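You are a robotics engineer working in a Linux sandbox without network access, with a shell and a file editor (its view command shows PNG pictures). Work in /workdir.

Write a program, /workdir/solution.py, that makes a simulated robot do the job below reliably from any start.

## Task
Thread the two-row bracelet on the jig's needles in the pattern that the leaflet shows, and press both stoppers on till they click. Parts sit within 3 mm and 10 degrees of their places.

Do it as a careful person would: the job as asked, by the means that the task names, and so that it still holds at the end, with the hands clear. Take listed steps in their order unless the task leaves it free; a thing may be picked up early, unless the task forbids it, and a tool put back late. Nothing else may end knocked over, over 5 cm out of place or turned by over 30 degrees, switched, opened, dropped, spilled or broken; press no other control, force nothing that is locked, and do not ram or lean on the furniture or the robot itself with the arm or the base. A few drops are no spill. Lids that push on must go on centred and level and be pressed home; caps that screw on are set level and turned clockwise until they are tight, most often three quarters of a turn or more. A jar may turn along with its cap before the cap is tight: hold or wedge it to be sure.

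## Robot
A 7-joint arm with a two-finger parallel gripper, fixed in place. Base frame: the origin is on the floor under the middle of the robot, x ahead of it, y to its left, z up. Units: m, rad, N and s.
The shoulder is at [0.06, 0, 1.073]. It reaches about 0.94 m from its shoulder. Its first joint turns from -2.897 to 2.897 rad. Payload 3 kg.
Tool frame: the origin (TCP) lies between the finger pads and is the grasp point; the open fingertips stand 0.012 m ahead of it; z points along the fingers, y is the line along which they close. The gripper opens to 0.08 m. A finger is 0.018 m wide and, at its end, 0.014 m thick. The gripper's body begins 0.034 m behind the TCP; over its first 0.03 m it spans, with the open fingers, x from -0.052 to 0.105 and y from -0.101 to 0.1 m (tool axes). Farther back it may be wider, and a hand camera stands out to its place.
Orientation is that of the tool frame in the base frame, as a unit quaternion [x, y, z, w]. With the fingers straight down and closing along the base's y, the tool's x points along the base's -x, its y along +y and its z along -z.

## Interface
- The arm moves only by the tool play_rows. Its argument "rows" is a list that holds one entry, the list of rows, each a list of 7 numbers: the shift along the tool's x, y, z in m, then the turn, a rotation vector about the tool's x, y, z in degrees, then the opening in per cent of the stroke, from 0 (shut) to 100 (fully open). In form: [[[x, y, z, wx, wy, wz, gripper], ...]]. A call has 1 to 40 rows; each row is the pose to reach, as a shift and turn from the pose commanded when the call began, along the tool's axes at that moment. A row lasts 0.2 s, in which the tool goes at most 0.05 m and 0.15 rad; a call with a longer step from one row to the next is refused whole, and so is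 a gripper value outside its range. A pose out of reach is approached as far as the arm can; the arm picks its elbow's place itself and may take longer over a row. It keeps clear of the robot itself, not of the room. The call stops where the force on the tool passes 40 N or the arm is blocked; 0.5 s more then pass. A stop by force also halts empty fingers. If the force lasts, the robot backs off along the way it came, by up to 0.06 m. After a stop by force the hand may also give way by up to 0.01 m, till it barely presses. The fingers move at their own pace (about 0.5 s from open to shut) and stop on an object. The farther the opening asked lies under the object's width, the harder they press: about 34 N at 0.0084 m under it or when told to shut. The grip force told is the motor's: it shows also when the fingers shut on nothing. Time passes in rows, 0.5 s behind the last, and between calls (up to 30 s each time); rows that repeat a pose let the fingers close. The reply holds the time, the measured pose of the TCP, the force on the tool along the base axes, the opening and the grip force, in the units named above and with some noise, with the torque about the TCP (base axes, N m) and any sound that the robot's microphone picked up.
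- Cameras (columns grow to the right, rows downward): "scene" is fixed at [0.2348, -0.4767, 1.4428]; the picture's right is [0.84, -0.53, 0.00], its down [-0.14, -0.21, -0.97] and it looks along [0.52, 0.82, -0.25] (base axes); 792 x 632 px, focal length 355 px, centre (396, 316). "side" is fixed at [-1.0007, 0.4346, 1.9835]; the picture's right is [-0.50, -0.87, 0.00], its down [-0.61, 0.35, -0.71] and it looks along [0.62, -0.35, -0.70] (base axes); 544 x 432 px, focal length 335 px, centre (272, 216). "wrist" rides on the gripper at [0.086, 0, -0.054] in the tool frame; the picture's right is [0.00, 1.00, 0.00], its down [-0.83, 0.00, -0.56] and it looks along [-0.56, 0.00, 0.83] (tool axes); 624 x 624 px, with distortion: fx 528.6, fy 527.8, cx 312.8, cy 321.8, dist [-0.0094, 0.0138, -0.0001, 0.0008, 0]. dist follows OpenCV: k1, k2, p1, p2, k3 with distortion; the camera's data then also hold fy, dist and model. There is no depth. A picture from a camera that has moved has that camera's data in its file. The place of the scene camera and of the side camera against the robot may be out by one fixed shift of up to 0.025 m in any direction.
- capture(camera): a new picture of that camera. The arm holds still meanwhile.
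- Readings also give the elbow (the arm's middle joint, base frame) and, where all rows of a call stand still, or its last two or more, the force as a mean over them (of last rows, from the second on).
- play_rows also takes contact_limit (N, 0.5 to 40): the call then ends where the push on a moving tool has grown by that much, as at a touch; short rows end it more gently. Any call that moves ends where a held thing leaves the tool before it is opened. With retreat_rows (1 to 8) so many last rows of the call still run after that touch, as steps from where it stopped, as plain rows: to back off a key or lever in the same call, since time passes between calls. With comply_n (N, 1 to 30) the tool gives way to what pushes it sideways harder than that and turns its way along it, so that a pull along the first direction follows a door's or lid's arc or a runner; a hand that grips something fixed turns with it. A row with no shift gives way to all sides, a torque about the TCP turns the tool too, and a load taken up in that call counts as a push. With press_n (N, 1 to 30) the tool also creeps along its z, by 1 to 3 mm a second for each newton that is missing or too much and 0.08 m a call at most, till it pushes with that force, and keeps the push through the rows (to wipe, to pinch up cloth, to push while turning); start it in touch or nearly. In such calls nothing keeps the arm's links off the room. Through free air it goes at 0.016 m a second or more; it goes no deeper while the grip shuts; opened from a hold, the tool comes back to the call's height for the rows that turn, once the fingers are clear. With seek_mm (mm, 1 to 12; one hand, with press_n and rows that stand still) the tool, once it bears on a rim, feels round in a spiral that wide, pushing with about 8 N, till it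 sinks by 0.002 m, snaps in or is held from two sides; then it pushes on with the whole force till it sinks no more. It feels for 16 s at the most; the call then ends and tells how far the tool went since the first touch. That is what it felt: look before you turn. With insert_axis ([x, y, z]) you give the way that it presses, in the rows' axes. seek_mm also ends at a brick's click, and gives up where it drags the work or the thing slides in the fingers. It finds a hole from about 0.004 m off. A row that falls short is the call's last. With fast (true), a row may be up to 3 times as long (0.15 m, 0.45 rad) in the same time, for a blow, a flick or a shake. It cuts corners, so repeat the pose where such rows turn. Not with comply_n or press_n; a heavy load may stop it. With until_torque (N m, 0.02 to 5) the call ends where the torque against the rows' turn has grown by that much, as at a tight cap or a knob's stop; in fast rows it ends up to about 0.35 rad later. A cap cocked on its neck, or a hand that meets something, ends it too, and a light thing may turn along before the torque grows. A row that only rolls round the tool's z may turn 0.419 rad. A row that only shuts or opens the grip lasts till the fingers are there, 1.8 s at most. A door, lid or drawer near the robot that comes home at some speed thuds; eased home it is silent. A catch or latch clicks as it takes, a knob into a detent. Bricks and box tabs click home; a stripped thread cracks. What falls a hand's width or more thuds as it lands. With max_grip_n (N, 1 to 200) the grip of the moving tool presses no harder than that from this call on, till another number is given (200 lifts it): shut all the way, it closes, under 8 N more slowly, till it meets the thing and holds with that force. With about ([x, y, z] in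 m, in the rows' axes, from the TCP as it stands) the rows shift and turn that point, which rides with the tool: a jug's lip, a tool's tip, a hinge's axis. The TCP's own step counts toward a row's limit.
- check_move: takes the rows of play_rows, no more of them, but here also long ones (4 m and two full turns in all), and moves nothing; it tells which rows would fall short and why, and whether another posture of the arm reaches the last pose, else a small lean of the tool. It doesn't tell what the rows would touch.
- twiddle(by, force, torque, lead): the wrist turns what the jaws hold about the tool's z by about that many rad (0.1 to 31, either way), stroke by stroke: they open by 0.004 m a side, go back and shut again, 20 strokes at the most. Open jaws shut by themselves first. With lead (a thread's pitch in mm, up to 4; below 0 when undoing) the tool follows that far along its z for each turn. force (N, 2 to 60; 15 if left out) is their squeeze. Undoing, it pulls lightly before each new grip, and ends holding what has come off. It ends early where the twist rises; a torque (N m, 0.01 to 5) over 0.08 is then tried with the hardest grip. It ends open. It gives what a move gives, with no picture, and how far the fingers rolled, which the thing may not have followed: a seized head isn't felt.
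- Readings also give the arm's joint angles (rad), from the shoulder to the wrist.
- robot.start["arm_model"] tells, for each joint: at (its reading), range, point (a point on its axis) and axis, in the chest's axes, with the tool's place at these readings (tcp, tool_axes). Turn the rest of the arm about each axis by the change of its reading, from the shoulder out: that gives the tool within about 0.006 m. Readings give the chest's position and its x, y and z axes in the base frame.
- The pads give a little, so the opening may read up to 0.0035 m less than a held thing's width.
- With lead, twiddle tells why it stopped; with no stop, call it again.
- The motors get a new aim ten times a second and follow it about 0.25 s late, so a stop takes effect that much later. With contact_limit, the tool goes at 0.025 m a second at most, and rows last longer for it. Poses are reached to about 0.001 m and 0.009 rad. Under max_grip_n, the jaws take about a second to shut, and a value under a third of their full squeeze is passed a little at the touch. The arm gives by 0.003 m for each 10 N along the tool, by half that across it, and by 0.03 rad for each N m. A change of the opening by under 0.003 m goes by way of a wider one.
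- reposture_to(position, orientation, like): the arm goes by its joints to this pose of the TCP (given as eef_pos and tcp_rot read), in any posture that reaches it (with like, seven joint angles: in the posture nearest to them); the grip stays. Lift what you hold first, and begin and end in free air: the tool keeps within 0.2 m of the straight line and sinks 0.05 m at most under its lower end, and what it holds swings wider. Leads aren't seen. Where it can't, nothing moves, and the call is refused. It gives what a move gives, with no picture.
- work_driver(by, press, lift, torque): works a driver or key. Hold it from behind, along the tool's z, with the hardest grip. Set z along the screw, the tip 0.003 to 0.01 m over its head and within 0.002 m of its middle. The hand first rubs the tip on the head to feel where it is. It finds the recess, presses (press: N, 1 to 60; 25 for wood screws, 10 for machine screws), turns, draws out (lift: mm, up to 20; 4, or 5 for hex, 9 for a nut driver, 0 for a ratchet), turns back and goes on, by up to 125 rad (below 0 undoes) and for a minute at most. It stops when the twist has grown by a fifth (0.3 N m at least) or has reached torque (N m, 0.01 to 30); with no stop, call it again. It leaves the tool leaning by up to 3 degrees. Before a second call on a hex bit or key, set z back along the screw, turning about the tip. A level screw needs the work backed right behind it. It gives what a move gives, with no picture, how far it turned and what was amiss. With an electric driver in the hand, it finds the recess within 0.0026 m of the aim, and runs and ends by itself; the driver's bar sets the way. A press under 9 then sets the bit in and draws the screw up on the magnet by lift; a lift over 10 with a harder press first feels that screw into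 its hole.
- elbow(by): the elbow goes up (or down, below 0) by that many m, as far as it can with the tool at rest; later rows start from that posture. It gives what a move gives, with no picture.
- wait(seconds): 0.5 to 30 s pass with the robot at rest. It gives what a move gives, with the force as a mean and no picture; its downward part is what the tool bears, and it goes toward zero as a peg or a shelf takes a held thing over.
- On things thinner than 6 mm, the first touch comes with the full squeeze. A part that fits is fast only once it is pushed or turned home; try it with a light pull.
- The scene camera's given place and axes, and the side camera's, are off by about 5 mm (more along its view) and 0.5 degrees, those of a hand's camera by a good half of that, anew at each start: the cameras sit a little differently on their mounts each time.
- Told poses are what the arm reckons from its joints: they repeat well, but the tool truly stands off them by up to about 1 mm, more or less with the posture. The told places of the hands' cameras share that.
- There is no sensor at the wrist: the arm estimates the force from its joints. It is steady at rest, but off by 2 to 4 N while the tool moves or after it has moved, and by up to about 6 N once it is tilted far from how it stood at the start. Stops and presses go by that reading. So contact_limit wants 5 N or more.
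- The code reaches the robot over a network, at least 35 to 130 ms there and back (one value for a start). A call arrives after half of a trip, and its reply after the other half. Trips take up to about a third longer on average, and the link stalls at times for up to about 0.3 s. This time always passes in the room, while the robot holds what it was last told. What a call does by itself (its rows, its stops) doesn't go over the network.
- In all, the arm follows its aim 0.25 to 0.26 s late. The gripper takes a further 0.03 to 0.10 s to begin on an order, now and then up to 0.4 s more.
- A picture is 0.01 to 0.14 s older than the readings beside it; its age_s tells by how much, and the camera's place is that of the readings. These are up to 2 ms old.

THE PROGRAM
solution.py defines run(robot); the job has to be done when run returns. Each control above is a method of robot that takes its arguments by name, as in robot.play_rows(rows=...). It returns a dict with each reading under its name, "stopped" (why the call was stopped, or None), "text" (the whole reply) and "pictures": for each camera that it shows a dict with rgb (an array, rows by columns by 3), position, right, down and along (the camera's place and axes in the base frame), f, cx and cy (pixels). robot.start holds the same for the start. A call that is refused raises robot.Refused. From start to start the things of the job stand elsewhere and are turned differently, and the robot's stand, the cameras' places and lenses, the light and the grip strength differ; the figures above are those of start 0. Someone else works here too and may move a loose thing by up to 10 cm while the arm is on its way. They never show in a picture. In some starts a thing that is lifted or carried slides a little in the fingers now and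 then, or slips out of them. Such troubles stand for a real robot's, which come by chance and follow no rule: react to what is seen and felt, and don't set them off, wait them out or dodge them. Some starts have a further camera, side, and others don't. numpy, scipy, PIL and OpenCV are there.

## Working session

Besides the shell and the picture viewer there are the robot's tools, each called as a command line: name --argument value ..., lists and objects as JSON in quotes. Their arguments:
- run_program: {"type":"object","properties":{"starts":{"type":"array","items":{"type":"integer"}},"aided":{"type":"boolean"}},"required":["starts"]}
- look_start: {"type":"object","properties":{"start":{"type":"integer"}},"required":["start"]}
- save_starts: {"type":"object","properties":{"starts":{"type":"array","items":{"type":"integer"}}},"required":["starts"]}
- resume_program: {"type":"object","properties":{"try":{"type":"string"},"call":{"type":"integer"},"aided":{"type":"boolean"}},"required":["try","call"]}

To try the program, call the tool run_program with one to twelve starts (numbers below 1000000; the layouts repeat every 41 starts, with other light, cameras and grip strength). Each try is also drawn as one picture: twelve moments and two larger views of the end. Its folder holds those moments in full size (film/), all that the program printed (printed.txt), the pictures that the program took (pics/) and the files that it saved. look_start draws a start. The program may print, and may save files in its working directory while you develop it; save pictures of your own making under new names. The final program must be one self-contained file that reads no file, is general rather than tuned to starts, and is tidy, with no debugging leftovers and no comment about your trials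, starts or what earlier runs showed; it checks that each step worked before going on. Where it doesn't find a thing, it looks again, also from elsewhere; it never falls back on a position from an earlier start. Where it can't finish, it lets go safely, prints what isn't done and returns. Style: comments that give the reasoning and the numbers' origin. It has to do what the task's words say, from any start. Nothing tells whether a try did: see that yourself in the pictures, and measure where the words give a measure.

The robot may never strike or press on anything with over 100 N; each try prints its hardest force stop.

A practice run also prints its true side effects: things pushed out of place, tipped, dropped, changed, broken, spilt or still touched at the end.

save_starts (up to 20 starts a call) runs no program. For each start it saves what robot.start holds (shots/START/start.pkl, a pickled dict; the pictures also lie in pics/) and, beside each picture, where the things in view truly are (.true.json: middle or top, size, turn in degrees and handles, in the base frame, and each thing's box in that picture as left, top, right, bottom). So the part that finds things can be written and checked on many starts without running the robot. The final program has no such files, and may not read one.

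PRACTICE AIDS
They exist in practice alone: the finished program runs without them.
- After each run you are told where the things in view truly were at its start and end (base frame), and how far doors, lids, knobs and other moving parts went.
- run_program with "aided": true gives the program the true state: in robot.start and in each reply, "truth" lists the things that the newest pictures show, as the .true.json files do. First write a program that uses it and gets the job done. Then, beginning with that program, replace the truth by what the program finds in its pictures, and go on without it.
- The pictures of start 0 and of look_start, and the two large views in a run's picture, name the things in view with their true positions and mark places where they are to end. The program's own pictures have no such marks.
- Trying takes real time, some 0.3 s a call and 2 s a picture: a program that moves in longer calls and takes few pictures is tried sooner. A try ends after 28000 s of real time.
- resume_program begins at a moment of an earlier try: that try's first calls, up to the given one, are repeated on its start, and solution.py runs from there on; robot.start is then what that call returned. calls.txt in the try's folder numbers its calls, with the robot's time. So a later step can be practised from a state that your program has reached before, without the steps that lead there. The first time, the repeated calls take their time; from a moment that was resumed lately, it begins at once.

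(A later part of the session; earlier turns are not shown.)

View /workdir/dev/a.png

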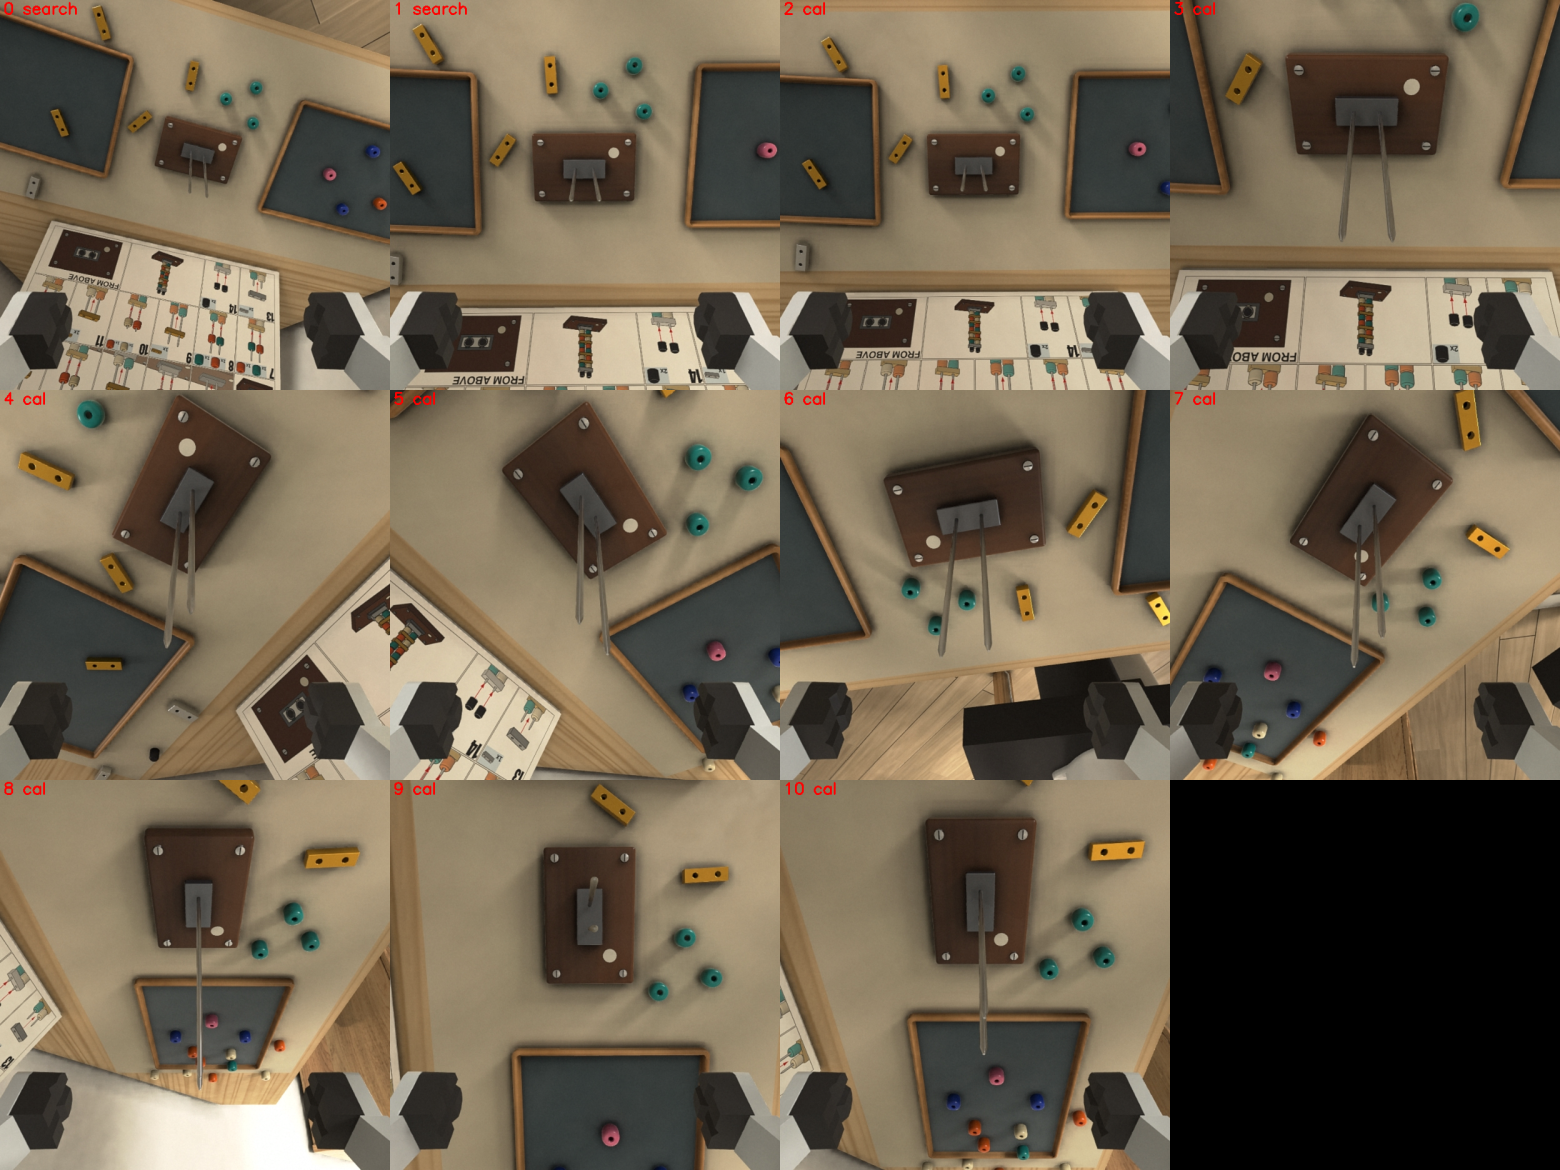

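```bash
cd /workdir; wc -l src/*.py; cat src/a_base.py
```

```text
  285 src/a_base.py
  166 src/b_see.py
  190 src/c_room.py
   37 src/d_leaf.py
   99 src/e_find.py
  244 src/f_plan.py
  103 src/g_arm.py
  458 src/h_job.py
 1582 total
"""Threads the two-row bracelet that the leaflet shows on the jig's needles and presses both stoppers home.

All seeing is done with the wrist camera: the holes leave under a millimetre of play, and the fixed cameras are known
to 25 mm only. The program finds the jig, calibrates the camera on it, reads the leaflet and maps the parts. Then each
part is looked at from close by, gripped, measured in the fingers, slid on its needle and checked on the stack.

Lengths are in metres and angles in degrees unless noted. A pose is a 4 x 4 matrix, by default in the base frame.
The jig frame stands on the table under the middle of the plate, with x toward the leaflet and y toward the left row.
Sizes and colours of the jig, parts, trays and leaflet are measured from camera pictures of them.
"""
from functools import cached_property

import cv2
import numpy as np
from scipy import ndimage
from scipy.optimize import least_squares
from scipy.spatial.transform import Rotation

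MM = 1e-3
UP = np.array([0.0, 0.0, 1.0])

# From the robot's description.
SHOULDER = np.array([0.06, 0.0, 1.073])
STROKE = 80 * MM
TIP_HALF, TIP_AHEAD = 9 * MM, 12 * MM  # half a finger's width; how far its end stands ahead of the TCP

TABLE_GUESS = 0.74  # sets the scale of the first search only; the fit of the jig gives the true height
PLATE = np.array([80, 120, 14]) * MM
BLOCK = np.array([22, 48, 6]) * MM
# The plate's four screw heads, and the white dot that tells its left from its right.
MARKS = np.array([[-30, 50, 15.4], [-30, -50, 15.4], [30, 50, 15.4], [30, -50, 15.4], [-18, 34, 14.3]]) * MM
MARK_RADII = np.array([4, 4, 4, 4, 6]) * MM
PITCH = 20 * MM  # between the needles, and between a bar's holes
NEEDLE_TIP, STACK_FOOT, STACK_TOP = 171 * MM, 20 * MM, 161 * MM  # heights; the stoppers sit on STACK_TOP


# ---------------------------------------------------------------------------------------------------------------------
# Poses

def turn(axis, degrees):
    return Rotation.from_euler(axis, degrees, degrees=True).as_matrix()


def pose(position=(0, 0, 0), rotation=np.eye(3)):
    out = np.eye(4)
    out[:3, :3], out[:3, 3] = rotation, position
    return out


def inverse(frame):
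    return pose(-frame[:3, :3].T @ frame[:3, 3], frame[:3, :3].T)


def apply(frame, points):
    return np.asarray(points) @ frame[:3, :3].T + frame[:3, 3]


def shifted(frame, shift):
    return pose(frame[:3, 3] + shift, frame[:3, :3])


def raised(frame, height):
    return shifted(frame, height * UP)


def hand(yaw, pitch=0.0):
    """The tool's rotation with the fingers down. It leans only about the closing line, so both tips stay level."""
    return turn("z", yaw) @ turn("y", 180 + pitch)


def level_axes(tool):
    """Axes along the pads, along the closing line and up."""
    return np.c_[np.cross(tool[:3, 1], UP), tool[:3, 1], UP]


def heading(vector):
    return np.degrees(np.arctan2(vector[1], vector[0]))


def wrap(degrees, period=360):
    return (degrees + period / 2) % period - period / 2


def split_yaw(frame):
    """A tool pose's yaw and its remaining lean. The yaw is counted about the middle of the last joint's range, which
    lies 45 degrees from the arm's plane, so that a turn from one yaw to another never crosses that joint's end."""
    quat = Rotation.from_matrix(frame[:3, :3] @ hand(0).T).as_quat()
    middle = heading(frame[:3, 3]) + 45
    yaw = middle + wrap(2 * np.degrees(np.arctan2(quat[2], quat[3])) - middle)
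    return yaw, Rotation.from_matrix(hand(yaw).T @ frame[:3, :3]).as_rotvec()


def between(start, end, stride):
    """Poses along a straight line, at most `stride` and 0.125 rad apart (a row may turn 0.15 rad)."""
    (yaw0, lean0), (yaw1, lean1) = split_yaw(start), split_yaw(end)
    angle = np.hypot(np.radians(yaw1 - yaw0), np.linalg.norm(lean1 - lean0))
    count = int(max(1, np.ceil(np.linalg.norm(end[:3, 3] - start[:3, 3]) / stride), np.ceil(angle / 0.125)))
    return [pose(start[:3, 3] + t * (end[:3, 3] - start[:3, 3]),
                 hand(yaw0 + t * (yaw1 - yaw0)) @ Rotation.from_rotvec(lean0 + t * (lean1 - lean0)).as_matrix())
            for t in np.arange(1, count + 1) / count]


# ---------------------------------------------------------------------------------------------------------------------
# Pictures

def edge_field(rgb, blur, floor):
    """Per pixel, the edge direction as cosine and sine of twice its angle (so either side may be the brighter one),
    and the edge's strength. Gradients are taken relative to the local brightness, which cancels light and colour
    cast; those under `floor` count as grain and fade out."""
    smooth, level = cv2.GaussianBlur(rgb, (0, 0), blur), 8 * (cv2.GaussianBlur(rgb, (0, 0), 6) + 12)
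    du, dv = cv2.Sobel(smooth, -1, 1, 0) / level, cv2.Sobel(smooth, -1, 0, 1) / level
    uu, vv, uv = (du * du).sum(-1), (dv * dv).sum(-1), (du * dv).sum(-1)
    power = uu + vv + floor ** 2
    return np.dstack([(uu - vv) / power, 2 * uv / power, (power / floor ** 2) ** 0.25])


def colour_gaps(rgb, white, palette):
    """How far a colour is from each of a palette's, which are shares of the red, green and blue of `white`, a pale
    surface in the same light. Brightness counts little, since shadows change it and leave the hue. An over-exposed
    channel may truly be higher than it reads."""
    gaps = {}
    for kind, shares in palette.items():
        excess = np.log((rgb + 4) / (white + 4) / shares)
        excess[rgb > 245] = excess.max()
        gaps[kind] = np.linalg.norm([*np.diff(excess), 0.3 * excess.mean()])
    return gaps


def nearest(gaps, among=None):
    return min(among or gaps, key=gaps.get)


class View:
    """A picture with its camera model and a mask of the pixels that nothing known covers.
    `fix` is how the camera truly sits against its told pose."""

    def __init__(self, picture, fix):
        self.rgb = np.asarray(picture["rgb"], np.float32)
        axes = np.array([picture["right"], picture["down"], picture["along"]], float).T
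        self.told = pose(picture["position"], Rotation.from_matrix(axes).as_matrix())
        self.frame = self.told @ fix
        self.lens = np.array([[picture["f"], 0, picture["cx"]],
                              [0, picture.get("fy", picture["f"]), picture["cy"]], [0, 0, 1.0]])
        self.dist = np.array(picture.get("dist", np.zeros(5)), float)
        self.open = np.pad(np.ones(np.subtract(self.rgb.shape[:2], 4), np.float32), 2)

    @cached_property
    def edges(self):
        return edge_field(self.rgb, 1.1, 0.03)

    def cover(self, points, margin):
        """Masks the convex body with these corners, and `margin` pixels round it."""
        local = apply(inverse(self.frame), points)
        if (local[:, 2] > 0.01).any():
            hull = cv2.convexHull(self.pixels(local).astype(np.int32))
            cv2.fillConvexPoly(self.open, hull, 0)
            cv2.polylines(self.open, [hull], True, 0, 2 * margin + 1)

    def free(self, pixels):
        return self.sample(pixels.reshape(-1, *pixels.shape[-2:]), self.open).reshape(pixels.shape[:-1])

    def pixels(self, local):
        """OpenCV's lens model, for points in the camera's frame. Points far outside the picture are clipped."""
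        depth = np.maximum(local[..., 2], 1e-3)
        x, y = np.clip(local[..., 0] / depth, -1.5, 1.5), np.clip(local[..., 1] / depth, -1.5, 1.5)
        k1, k2, p1, p2, k3 = self.dist
        r2 = x * x + y * y
        gain = 1 + r2 * (k1 + r2 * (k2 + r2 * k3))
        u = x * gain + 2 * p1 * x * y + p2 * (r2 + 2 * x * x)
        v = y * gain + p1 * (r2 + 2 * y * y) + 2 * p2 * x * y
        return np.stack([u * self.lens[0, 0] + self.lens[0, 2], v * self.lens[1, 1] + self.lens[1, 2]], -1)

    def project(self, points):
        return self.pixels(apply(inverse(self.frame), points))

    def on_level(self, pixel, height):
        """Where a pixel's ray meets the level plane at this height."""
        flat = cv2.undistortPoints(np.asarray(pixel, float).reshape(1, 1, 2), self.lens, self.dist)
        ray, eye = self.frame[:3, :3] @ np.r_[flat.ravel(), 1], self.frame[:3, 3]
        return eye + ray * (height - eye[2]) / ray[2]

    def sample(self, pixels, image=None):
        image = self.rgb if image is None else image
        grid = np.asarray(pixels, np.float32)
        return cv2.remap(image, grid[..., 0], grid[..., 1], cv2.INTER_LINEAR, borderMode=cv2.BORDER_REPLICATE)

    def flatten(self, frame, xs, ys):
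        """The xy plane of `frame` without perspective (rows along xs), and which of its points are in the picture."""
        grid = np.stack([*np.meshgrid(xs, ys, indexing="ij"), np.zeros((len(xs), len(ys)))], -1)
        pixels = self.project(apply(frame, grid))
        return self.sample(pixels), ((pixels >= 0) & (pixels <= np.subtract(self.rgb.shape[1::-1], 1))).all(-1)


# ---------------------------------------------------------------------------------------------------------------------
# The jig

def jig_template(yaw, step):
    """The jig from above: pale mat, brown plate, grey block and bright marks."""
    ticks = np.arange(-78 * MM, 78.1 * MM, step / 2)
    grid = np.stack([*np.meshgrid(ticks, ticks, indexing="ij")], -1) @ turn("z", yaw)[:2, :2]
    image = np.full(grid.shape[:2] + (3,), (185, 175, 150), np.float32)
    image[(abs(grid) < PLATE[:2] / 2).all(-1)] = (85, 55, 42)
    image[(abs(grid) < BLOCK[:2] / 2).all(-1)] = (95, 98, 105)
    for mark, radius in zip(MARKS, MARK_RADII):
        image[np.linalg.norm(grid - mark[:2], axis=-1) < radius] = (190, 188, 180)
    return cv2.GaussianBlur(image, (0, 0), 1.5)[::2, ::2]


def tones(rgb):
    """Brightness and redness as logarithms, so that the light only adds a constant, which correlation ignores."""
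    log = np.log(rgb + 8)
    return np.dstack([log.mean(-1), 3 * (log[..., 0] - log[..., 1])]).astype(np.float32)


def mark_pixels(view, jig):
    """The pixel of each mark's middle, sought within 6 mm of where `jig` puts it; NaN where it does not show."""
    found = np.full((len(MARKS), 2), np.nan)
    step = 0.25 * MM
    ticks = np.arange(-11 * MM, 11.1 * MM, step)
    distance = np.hypot(*np.meshgrid(ticks, ticks))
    for index, (mark, radius) in enumerate(zip(MARKS, MARK_RADII)):
        patch, seen = view.flatten(jig @ pose(mark), ticks, ticks)
        blue = patch[..., 2]  # the brown plate is darkest in blue
        ground = np.percentile(blue, 30)
        disc, ring = distance < radius, (distance >= radius) & (distance < radius + 2 * MM)
        kernel = (disc / disc.sum() - ring / ring.sum()).astype(np.float32)
        score = cv2.filter2D(np.minimum(blue / ground, 2.2), -1, kernel, borderType=cv2.BORDER_REPLICATE)
        score[distance > 6 * MM] = 0
        row, column = np.unravel_index(score.argmax(), score.shape)
        near = np.hypot(*np.meshgrid(ticks - ticks[column], ticks - ticks[row])) < radius + 1.5 * MM
        if score.max() < 0.5 or not seen[near].all():
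            continue
        # The hull of the bright pixels closes a screw's slot; its area has to be about that of the mark.
        level = (ground + np.percentile(blue[near], 80)) / 2
        moments = cv2.moments(cv2.convexHull(cv2.findNonZero(((blue > level) & near).astype(np.uint8))))
        if 0.6 < moments["m00"] * step ** 2 / (np.pi * radius ** 2) < 1.5:
            centre = ticks[0] + np.array([moments["m01"], moments["m10"]]) / moments["m00"] * step
            found[index] = view.project(apply(jig, mark + [*centre, 0]))
    return found


def fit_jig(sightings, jig, with_camera):
    """Fits the level jig, and if asked the camera's seat, to marks seen in several views.
    Returns the jig, the camera's fix and the remaining error in pixels."""
    def unpack(x):
        fix = pose(x[4:7], Rotation.from_rotvec(x[7:]).as_matrix()) if with_camera else None
        return jig @ pose(x[:3], turn("z", np.degrees(x[3]))), fix

    def misses(x):
        frame, fix = unpack(x)
        out = []
        for view, marks in sightings:
            camera = view.told @ fix if with_camera else view.frame
            out.append((view.pixels(apply(inverse(camera) @ frame, MARKS)) - marks)[~np.isnan(marks)])
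        # The seat is told to within about 4 mm and 0.008 rad; that is weighed against 0.4 px for a mark.
        return np.concatenate(out + [0.4 * x[4:7] / (4 * MM), 0.4 * x[7:] / 0.008])

    fit = least_squares(misses, np.zeros(10 if with_camera else 4), x_scale=MM, loss="soft_l1", f_scale=0.7)
    return *unpack(fit.x), float(np.sqrt(np.mean(fit.fun ** 2)))


def spot_jig(view):
    """The jig's pose if it is in this view. The template proposes places, and the marks have to confirm one."""
    step = 2 * MM
    middle = view.on_level([312, 260], TABLE_GUESS)  # the middle of what the fingers leave of the picture
    ticks = np.arange(-0.4, 0.4, step)
    flat, seen = view.flatten(pose([*middle[:2], TABLE_GUESS + PLATE[2]]), ticks, ticks)
    image = tones(cv2.GaussianBlur(flat, (0, 0), 0.7))
    half = 39  # of the template's width, in steps
    whole = cv2.erode(seen.astype(np.uint8), np.ones((61, 61), np.uint8))[half:-half, half:-half]
    yaws = np.arange(0, 360, 5)
    scores = np.array([cv2.matchTemplate(image, tones(jig_template(yaw, step)), cv2.TM_CCOEFF_NORMED) * whole
                       for yaw in yaws])
    top = scores.max(0)
    peaks = np.argwhere((top == ndimage.maximum_filter(top, 25)) & (top > 0.55))
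    for row, column in sorted(peaks, key=lambda peak: -top[tuple(peak)])[:4]:
        place = [middle[0] + ticks[row + half], middle[1] + ticks[column + half], TABLE_GUESS]
        for yaw in yaws[scores[:, row, column].argmax()] + np.array([0, 180]):  # only the dot tells these apart
            jig = pose(place, turn("z", yaw))
            marks = mark_pixels(view, jig)
            if np.isfinite(marks[4, 0]) and np.isfinite(marks[:, 0]).sum() >= 4:
                jig, _, miss = fit_jig([(view, marks)], jig, False)
                if miss < 1.5:
                    return jig
    return None
```

```bash
cd /workdir; cat src/h_job.py
```

```text
# ---------------------------------------------------------------------------------------------------------------------
# The job

LOOK_HEIGHT = 100 * MM  # from this far over a grasp, the camera sees the part and its neighbours past the fingers
TOUCH, BUMP = 6, 8  # contact limits in N; the force reading is off by up to 4 N while the tool moves
PRESS = 28  # N; a stopper clicks under 20 N, and the robot's own stop is at 40 N


class Unfinished(Exception):
    """The job cannot go on; the message tells why."""


class Job:
    """`held` is the part in the fingers, with its pose in the tool frame. `middles` collects where along the closing
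    line the camera has seen held parts, which is where the fingers truly meet. `panel` is the leaflet's step."""

    def __init__(self, robot):
        self.arm, self.room, self.held = Arm(robot), None, None
        self.panel, self.surveys, self.middles, self.undone = 2, 0, [], []

    # Getting about

    def over_jig(self, yaw, pitch=0, back=0.0, height=TRAVEL):
        yaw += self.room.yaw
        return pose(apply(self.room.jig, UP * height) + back * hand(yaw)[:, 0], hand(yaw, pitch))

    def sight(self, point, rotation, distance, row=-0.1):
        """The tool pose that shows a point of the jig frame from this distance, `row` focal lengths below the
        picture's middle. The fingers cover the picture's lower part."""
        mount = self.arm.mount
        ray = rotation @ mount[:3, :3] @ [0, row, 1] / np.hypot(row, 1)
        return pose(apply(self.room.jig, point) - distance * ray - rotation @ mount[:3, 3], rotation)

    def rest(self):
        """A pose over the jig with the 0.2 m of free air all round that a change of posture may need."""
        azimuth = heading(self.room.jig[:3, 3] - SHOULDER)
        return pose(SHOULDER * [1, 1, 0] + turn("z", azimuth) @ [0.51, 0, self.room.table + 0.34], hand(azimuth, 20))

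    def cross(self, target, via=()):
        """Through `via`, then up, across above the needles and down. Near a wall or the end of the arm's reach, the
        hand first draws in toward the jig and turns there."""
        arm, room = self.arm, self.room

        def lifted(frame):
            return raised(frame, max(0, room.table + TRAVEL - frame[2, 3]))

        def inward(frame):
            way = (room.jig[:3, 3] - frame[:3, 3]) * [1, 1, 0]
            return shifted(frame, way * min(1, 0.1 / max(np.linalg.norm(way), MM)))

        start, end = lifted(via[-1] if via else arm.aim), lifted(target)
        direct = np.array(between(start, end, 0.02))
        wanted = min(0.03, room.hand_wall_gap(np.array([start, end])).min() - 2 * MM)
        cramped = room.hand_wall_gap(direct).min() < wanted or reach_margin(direct).min() < 2 * MM
        if arm.move(*via, start, *([inward(start), inward(end)] if cramped else []), end, target):
            return True
        # A stretched arm cannot rise straight up; far from the needles it may rise at a slant.
        stuck = "stretched" in arm.reply["text"] and room.off_jig(arm.aim) > 0.25
        return stuck and arm.move(inward(raised(arm.aim, 0.01)), inward(lifted(arm.aim)), end, target)

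    def straighten(self):
        """The arm picks its own posture, and twists when it works close to its base. This undoes that."""
        arm, rest = self.arm, self.rest()
        if not self.cross(rest):
            arm.move(raised(arm.aim, rest[2, 3] - arm.aim[2, 3]))
        if arm.aim[2, 3] > rest[2, 3] - 0.05:
            arm.untwist(rest)

    def travel(self, target, via=()):
        """Tells whether the hand has arrived, with room left in the first joint (which ends at 2.897 rad)."""
        arrived = self.cross(target, via)
        if abs(self.arm.joints[0]) < 2.75:
            return arrived
        trace("CORNERED", self.arm.joints)  # DEV
        self.straighten()
        return self.cross(target)

    # Getting to know the table

    def find_jig(self):
        """Sweeps the camera round the front of the robot, high over everything, till the jig shows twice."""
        arm = self.arm
        for radius, pitch in ((0.45, 8), (0.40, 0), (0.5, 16)):
            for azimuth in (15, 50, -25, -50, 0, 35, 70):
                sweep = np.linspace(heading(arm.aim[:3, 3]), azimuth, 5)[1:]
                arm.move(*[pose(turn("z", a) @ [radius, 0, TABLE_GUESS + 0.43], hand(a, pitch)) for a in sweep])
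                jig = spot_jig(arm.look())
                if jig is None:
                    continue
                self.room = Room(jig)
                arm.move(self.sight([0, 0, 0], hand(self.room.yaw, 20), 0.4))
                if np.isfinite(mark_pixels(arm.look(), jig)[:, 0]).sum() >= 4:
                    return
                self.room = None
        raise Unfinished("the jig was not found")

    def calibrate(self):
        """The camera's told seat is off by some 3 mm. Seen from several yaws, leans and heights, the marks give both
        that error and the needles' place. The mat round the plate gives the colour of the light."""
        sightings, mat = [], []
        ring = apply(self.room.jig, rectangle(PLATE + 40 * MM, 0, 4 * MM))
        for stand in ((0, 20, 0, 0.36), (0,), (-60,), (55,), (170,), (125,), (90, -20, 0.08), (90, 25, -0.07, 0.225),
                      (90,)):
            self.travel(self.over_jig(*stand))
            view = self.arm.look()
            sightings.append((view, mark_pixels(view, self.room.jig)))
            mat.append(view.sample(view.project(ring)[None])[0][view.free(view.project(ring)) > 0])
        jig, self.arm.fix, miss = fit_jig(sightings, self.room.jig, True)
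        trace("jig", jig[:3, 3], heading(jig[:3, 0]), miss, [int(np.isfinite(m[:, 0]).sum()) for _, m in sightings])  # DEV
        if miss > 1.5:
            raise Unfinished("the jig's marks do not agree between the views")
        self.room = Room(jig, np.median(np.concatenate(mat), 0))

    def read_pattern(self):
        """Looks at the leaflet's middle from far enough to see all of it, and if need be from other angles."""
        for pitch, distance in ((-15, 0.45), (-22, 0.47), (-8, 0.45)):
            self.travel(self.sight([0.26, 0, 0.12], hand(self.room.yaw, pitch), distance, -0.12))
            steps = read_leaflet(self.arm.look(), self.room.jig)
            if steps is not None:
                return steps
        raise Unfinished("the leaflet could not be read")

    def survey(self):
        """Maps trays and parts from five overlapping views along the table. Each further survey looks from other
        places, and also round the foot of the stack."""
        room, views = self.room, []
        x, shift = ((-0.015, 0), (0.03, 0.07), (-0.06, -0.07))[self.surveys % 3]
        self.surveys += 1
        self.arm.jaw = STROKE
        for y in np.linspace(-0.38, 0.38, 5) + shift:
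            # The camera leans 34 degrees in the hand, so the first pitch that fits looks down most steeply.
            stands = np.array([self.sight([x, y, 0], hand(room.yaw, pitch), 0.39) for pitch in (24, 16, 8, 0, -8, -16)])
            fit = (reach_margin(stands) > 0.01) & (room.hand_wall_gap(stands) > 0.02)
            if fit.any():
                self.travel(stands[fit.argmax()])
                views.append(self.arm.look())
        for yaw in (-60, 125) if self.surveys > 1 else ():
            self.travel(self.over_jig(yaw))
            views.append(self.arm.look())
        trays = find_trays(views, room.jig, room.white)
        room.trays = trays if len(trays) >= len(room.trays) else room.trays
        for view in views:
            update_parts(view, room)

    def check(self, part):
        """Looks from where the hand is; tells whether the part is still there."""
        update_parts(self.arm.look(3), self.room, part)
        trace("seen", part in self.room.parts, self.room.local(part.at) * 1e3, round(part.support, 2), round(part.bore, 2), part.upright)  # DEV
        return part in self.room.parts

    # Fetching a part

    def drag(self, plan):
        arm, part, planned = self.arm, plan.part, plan.part.at.copy()
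        arm.jaw = plan.jaw
        if not self.travel(raised(plan.frame, 70 * MM)) or not self.check(part):
            return
        touch = shifted(plan.frame, part.at - planned)
        if np.linalg.norm(part.at - planned) > 6 * MM or not arm.move(raised(touch, 20 * MM)):
            return
        arm.move(raised(touch, -4 * MM), stride=3 * MM, contact_limit=TOUCH)
        if -3.5 * MM < arm.aim[2, 3] - touch[2, 3] < 6 * MM:  # it has touched, and at the height of the part's top
            pressed = raised(arm.aim, -1.5 * MM)  # 5 N more, by the arm's give
            arm.play([pressed])
            arm.move(shifted(pressed, plan.shift), stride=5 * MM, contact_limit=20)
            part.at[:] += 0.85 * (arm.aim[:3, 3] - pressed[:3, 3]) * [1, 1, 0]  # it lags a little behind the finger
            part.failures = 0
        arm.move(raised(arm.aim, 70 * MM))
        self.check(part)

    def approach(self, grasp):
        """Goes over the part and plans the grasp anew from that close view; None if it is gone or out of reach."""
        self.arm.jaw = grasp.jaw
        if not self.travel(raised(grasp.frame, LOOK_HEIGHT)) or not self.check(grasp.part):
            return None
        grasp = plan_grasp(self.room, grasp.part, grasp)
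        trace("plan", grasp.info if grasp else "REPLAN")  # DEV
        return grasp

    def straddle(self, grasp):
        """Lowers the open fingers round the part. Returns it as seen between them, or None if it is not there."""
        arm = self.arm
        arm.jaw = grasp.jaw
        if not arm.move(raised(grasp.frame, 22 * MM)):  # just over the tallest part
            return None
        # The last rows are short, so that the lagging arm does not overshoot on to the floor.
        steps = [raised(grasp.frame, height * MM) for height in (4, 2, 1, 0)]
        if not arm.move(*steps, stride=6 * MM, contact_limit=BUMP):
            trace("BLOCK", round((arm.aim[2, 3] - grasp.frame[2, 3]) * 1e3, 1))  # DEV
            if arm.aim[2, 3] - grasp.frame[2, 3] > 2.5 * MM:  # a finger stands on something; lower, it is the floor
                return None
            arm.move(raised(arm.aim, MM))
        if not grasp.part.trusted:
            return grasp.part.copy()
        # Along the pads, the view from above was the better one. This one adds the height and the closing line.
        view = arm.look(0)
        seen = settle(view, grasp.part.copy(), [0, MM, 1.2 * MM, 0, 0, 0], level_axes(view.tool), doubt=DOUBT)
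        there = seen.support > 0.42 and np.linalg.norm(seen.at - grasp.part.at) < 2.2 * MM
        trace("down" if there else "BLOCK gone", (seen.at - grasp.part.at) @ level_axes(view.tool) * 1e3, round(seen.support, 2))  # DEV
        return seen if there else None

    def measure_held(self, part, endwise):
        """Finds how the part, still on the table, sits in the shut fingers. Closing centres it between the pads and
        squares a bar; a bar may also creep along them, and a round part may ride up."""
        view = self.arm.look(0)
        axes = level_axes(view.tool)
        part.at[:] += axes[:, 1] * (np.median(self.middles or 0) - axes[:, 1] @ (part.at - view.tool[:3, 3]))
        before = part.at.copy()  # DEV
        if part.kind in BARS:
            skew = 0 if endwise else wrap(heading(axes[:, 0]) - heading(part.frame[:3, 0]), 180)
            part.frame[:3, :3] = turn("z", skew) @ part.frame[:3, :3]
            settle(view, part, [1.2 * MM, 0.3 * MM, 0, 0, 0, 0.08 * endwise], axes)
        else:  # a black stopper shows no edge against the black pads, so it is taken to be in their middle
            settle(view, part, [0, 0.3 * MM * (part.kind in BEADS), 2 * MM, 0, 0, 0], axes, doubt=DOUBT)
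        self.held = Part(part.kind, inverse(view.tool) @ part.frame)
        if part.kind != "stopper":
            self.middles.append(self.held.at[1])
        LOG[-1][1]["held"] = self.held.frame.copy()  # DEV
        trace("shut", self.held.at * 1e3, "moved", (part.at - before) @ axes * 1e3, round(part.support, 2), round(part.bore, 2))  # DEV

    def pick(self, grasp):
        """Tells whether the part is now in the fingers and ready for its needle."""
        arm, part = self.arm, self.straddle(grasp)
        if part is None:
            return False
        if not -3.5 * MM < arm.grip(0) - grasp.width < 1.5 * MM:  # the pads give by up to 3.5 mm
            trace("BLOCK width", arm.opening)  # DEV
            arm.grip(grasp.jaw)
            return False
        self.room.parts.remove(grasp.part)
        if grasp.part.trusted:
            self.measure_held(part, grasp.width > 30 * MM)
        else:
            self.held = Part(part.kind, inverse(arm.measured()) @ part.frame)
            self.put_down()
        return self.held is not None

    def holding(self):
        """Whether the part is still there. The thinnest is 8 mm, so fingers under half of that have lost it."""
        if self.held is not None and self.arm.opening < 4 * MM:
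            trace("RELEASED by itself", self.held.kind)  # DEV
            self.room.toppled.add(self.held.kind)
            self.held = None
        return self.held is not None

    def release(self):
        self.arm.grip(self.arm.opening + 10 * MM)
        self.held = None

    def put_down(self):
        """Sets the held part on a free spot, feeling for the table."""
        arm, room, held = self.arm, self.room, self.held
        plan = plan_rest(room, held)
        trace("SET DOWN", held.kind, room.local(plan.frame[:3, 3]) * 1e3, round(plan.cost, 1))  # DEV
        above = raised(plan.frame, 15 * MM)
        way = low_way(room, arm.aim, [above]) if arm.aim[2, 3] < room.table + CARRY else []
        if not (arm.move(*way, above) if way else self.travel(above)) and self.holding():
            self.travel(above)
        if not self.holding():
            return
        arm.move(raised(arm.aim, plan.frame[2, 3] - arm.aim[2, 3] - 3 * MM), stride=4 * MM, contact_limit=TOUCH)
        arm.move(raised(arm.aim, 0.7 * MM))  # takes the load off before the fingers open
        spot = apply(arm.aim, held.at)
        yaw = heading((arm.aim @ held.frame)[:3, 0]) if held.kind in BARS else 0
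        self.release()
        arm.move(raised(arm.aim, 40 * MM))
        spot[2] = room.floor(spot) + held.size[2] / 2
        room.parts.append(Part(held.kind, pose(spot, turn("z", yaw))))
        room.toppled.add(held.kind)

    def choose(self, kind, prefer_grasp):
        """The cheapest grasp or drag on any part of this kind, or None."""
        parts = [part for part in self.room.parts if part.kind == kind]
        plans = list(filter(None, (plan_grasp(self.room, part) for part in parts)))
        for plan in plans:
            plan.cost += 3 * plan.part.failures
        if all(plan.cost > AWKWARD for plan in plans) and not (plans and prefer_grasp):
            plans += filter(None, (plan_drag(self.room, part) for part in parts))
        return min(plans, key=lambda plan: plan.cost, default=None)

    def fetch(self, kind):
        """Gets a part of this kind into the fingers. If none is found, the table is surveyed again, from the second
        time on also for parts that have fallen over."""
        for search in range(6):
            if search > 1:
                self.room.toppled.add(kind)
            if search:
                trace("RESURVEY", kind)  # DEV
                self.survey()
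            for attempt in range(5):
                if abs(self.arm.joints[2]) > 0.9:  # the plans take the elbow to be up, with the third joint near 0
                    self.straighten()
                plan = self.choose(kind, prefer_grasp=attempt == 3)  # three drags may have brought nothing
                if plan is None:
                    break
                plan.part.failures += 1
                if plan.shift is not None:
                    trace("SHIFT", kind, self.room.local(plan.part.at) * 1e3, plan.shift @ self.room.jig[:3, :3] * 1e3)  # DEV
                    self.drag(plan)
                    continue
                trace("FETCH", kind, self.room.local(plan.part.at) * 1e3, plan.info)  # DEV
                plan = self.approach(plan)
                if plan and self.pick(plan):
                    return
        raise Unfinished(f"no {kind} part could be picked up")

    # Threading

    def follow_slide(self):
        """Looks whether the part has slid down in the fingers, or a bar has swung. Changes within the error of that
        look (1.3 mm, 0.06 rad) are ignored, as the first measurement had the table to go by."""
        held, view = self.held, self.arm.look(0)
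        LOG[-1][1]["held"] = held.frame.copy()  # DEV
        spread = [0, 0, 2.5 * MM, 0, 0.04 * (held.kind in BARS), 0]
        seen = settle(view, Part(held.kind, view.tool @ held.frame), spread, level_axes(view.tool), doubt=DOUBT)
        now = inverse(view.tool) @ seen.frame
        swing = Rotation.from_matrix(now[:3, :3] @ held.frame[:3, :3].T).magnitude()
        trace("above", (now[:3, 3] - held.at) * 1e3, round(np.degrees(swing), 1))  # DEV
        if np.linalg.norm(now[:3, 3] - held.at) > 1.3 * MM or swing > 0.06:
            trace("SLID")  # DEV
            held.frame = now

    def enter(self, y):
        """Carries the held part over its needle and leads it down; tells whether the needle went in. If not, it is
        tried again, at last to either side along the pads, where the part's place is known least well."""
        arm, room, held = self.arm, self.room, self.held
        depth = min(THREAD_DEPTH, NEEDLE_TIP - room.stack - 2.5 * MM)
        for attempt, shift in enumerate(np.array([0, 0, 1.5, -1.5]) * MM):
            hover = raised(threading_pose(room, held, y), 8 * MM)
            nearby = np.linalg.norm(arm.aim[:3, 3] - hover[:3, 3]) < 0.02 and arm.aim[2, 3] > hover[2, 3] - 4 * MM
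            via = plan_carry(room, arm.aim, hover) if attempt == 0 else []
            trace("carry", room.local(via[-1][:3, 3]) * 1e3 if via else None)  # DEV
            arrived = nearby or self.travel(hover, via)
            if not self.holding():
                return False
            if not arrived:
                continue
            self.follow_slide()
            level = threading_pose(room, held, y)
            level = shifted(level, shift * level_axes(level)[:, 0])
            if not arm.move(raised(level, 3 * MM)):
                continue
            arm.move(raised(level, -depth), stride=4 * MM, contact_limit=BUMP)
            if level[2, 3] - arm.aim[2, 3] > 4.5 * MM:  # more than a miss can pass by the give of arm and pads
                return True
            trace("MISS", round(shift * 1e3, 1), round((level[2, 3] - arm.aim[2, 3]) * 1e3, 1))  # DEV
            arm.move(raised(level, 8 * MM))
        return False

    def press(self, reach):
        """Goes down a millimetre (3 N, by the arm's give) at a time till it clicks, then takes the load off."""
        arm, start, clicks = self.arm, self.arm.aim, self.arm.clicks
        for depth in np.arange(MM, reach, MM):
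            if not arm.play([raised(start, -depth)]) or arm.clicks > clicks or arm.reply["ft_force"][2] > PRESS:
                break
        arm.play([raised(arm.aim, max(0, arm.measured()[2, 3] - arm.aim[2, 3]))])

    def press_from_above(self, y):
        """Presses a stopper with the shut fingertips, for when it slides in the grip before it clicks."""
        arm, room = self.arm, self.room
        top = apply(room.jig, [0, y, room.stack + SIZE["stopper"][2] + MM])
        touch = pose(top + UP * TIP_AHEAD, hand(room.yaw + 90))
        arm.move(raised(arm.aim, 25 * MM))
        arm.jaw = 0
        if self.travel(raised(touch, 12 * MM)):
            arm.move(raised(touch, -2 * MM), stride=3 * MM, contact_limit=TOUCH)
            self.press(11 * MM)

    def in_place(self, kind, y):
        """Looks from the front, and if need be from two more sides, for the part on top of the stack."""
        arm, room = self.arm, self.room
        arm.move(raised(arm.aim, max(0, room.table + TRAVEL - arm.aim[2, 3])))
        arm.jaw = STROKE
        distance = 0.16 + 0.8 * (STACK_TOP - room.stack)  # the nearest that keeps the fingers above the needles
        for yaw, pitch in ((0, -15), (30, 0), (-30, -5)):
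            self.travel(self.sight([0, 0, room.stack], hand(room.yaw + yaw, pitch), distance))
            view = arm.look()
            part = Part(kind, room.jig @ pose([0, y, room.stack + SIZE.get(kind, BEAD_SIZE)[2] / 2], turn("z", 90)))
            LOG[-1][1]["part"] = part.frame.copy()  # DEV
            height, part.holes = part.at[2], []  # the needles hide the holes
            settle(view, part, [0, 0.5 * MM, 1.2 * MM, 0, 0, 0], room.jig[:3, :3], doubt=DOUBT)
            gaps = shade(view, part, room.white)
            coloured = gaps[kind] < 0.45 or nearest(gaps) == kind
            trace("placed", kind, round((part.at[2] - height) * 1e3, 1), round(part.support, 2), round(gaps[kind], 2))  # DEV
            if part.support > 0.38 and coloured and abs(part.at[2] - height) < 3.5 * MM:  # under half the thinnest part
                return True
        return False

    def thread(self, y):
        """Puts the held part on the needle at `y`; tells whether it is on. Beads and bars slide down by themselves
        when let go; a stopper is pressed till its click is heard."""
        arm, kind, clicks = self.arm, self.held.kind, self.arm.clicks

        def unclicked():
            return kind == "stopper" and arm.clicks == clicks

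        entered = self.enter(y)
        if self.holding() and not entered:
            self.put_down()
            return False
        if self.holding():
            if unclicked():
                self.press(13 * MM)
                trace("CLICK" if arm.clicks > clicks else "NOCLICK")  # DEV
            self.release()
        elif self.room.off_jig(arm.aim) > 0.05:  # lost on the way; lost over the needles, it may have gone on
            return False
        if not self.in_place(kind, y) and (kind != "stopper" or unclicked()):
            trace("NOT PLACED")  # DEV
            self.room.toppled.add(kind)
            return False
        for _ in range(2):
            if unclicked():
                self.press_from_above(y)
                trace("RECLICK", arm.clicks - clicks)  # DEV
        if unclicked():
            self.undone.append("a stopper is on its needle but did not click")
        return True

    def build(self):
        self.find_jig()
        self.calibrate()
        steps = self.read_pattern()
        self.survey()
        LOG[0][1].update(jig=self.room.jig, white=self.room.white, trays=self.room.trays)  # DEV
        for left, right in steps:
            for kind, y in [(left, 0.0)] if left in BARS else [(left, PITCH / 2), (right, -PITCH / 2)]:
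                for _ in range(6):
                    self.fetch(kind)
                    if self.thread(y):
                        break
                    self.survey()  # a fallen part may also have knocked others aside
                else:
                    raise Unfinished(f"the {kind} part would not go on its needle")
            self.room.stack += SIZE.get(left, BEAD_SIZE)[2]
            self.panel += 1

    def withdraw(self):
        """Sets down whatever is still held and lifts the hand clear."""
        if self.room is not None:
            if self.holding():
                self.put_down()
            self.travel(self.rest())


def run(robot):
    job = Job(robot)
    try:
        job.build()
    except (Unfinished, robot.Refused) as reason:
        job.undone.append(f"the leaflet's steps from number {job.panel} on, because {reason}")
    job.withdraw()
    if job.undone:
        print("Not done: " + "; ".join(job.undone))
    else:
        print("The bracelet is threaded as the leaflet shows, and both stoppers have clicked.")
```

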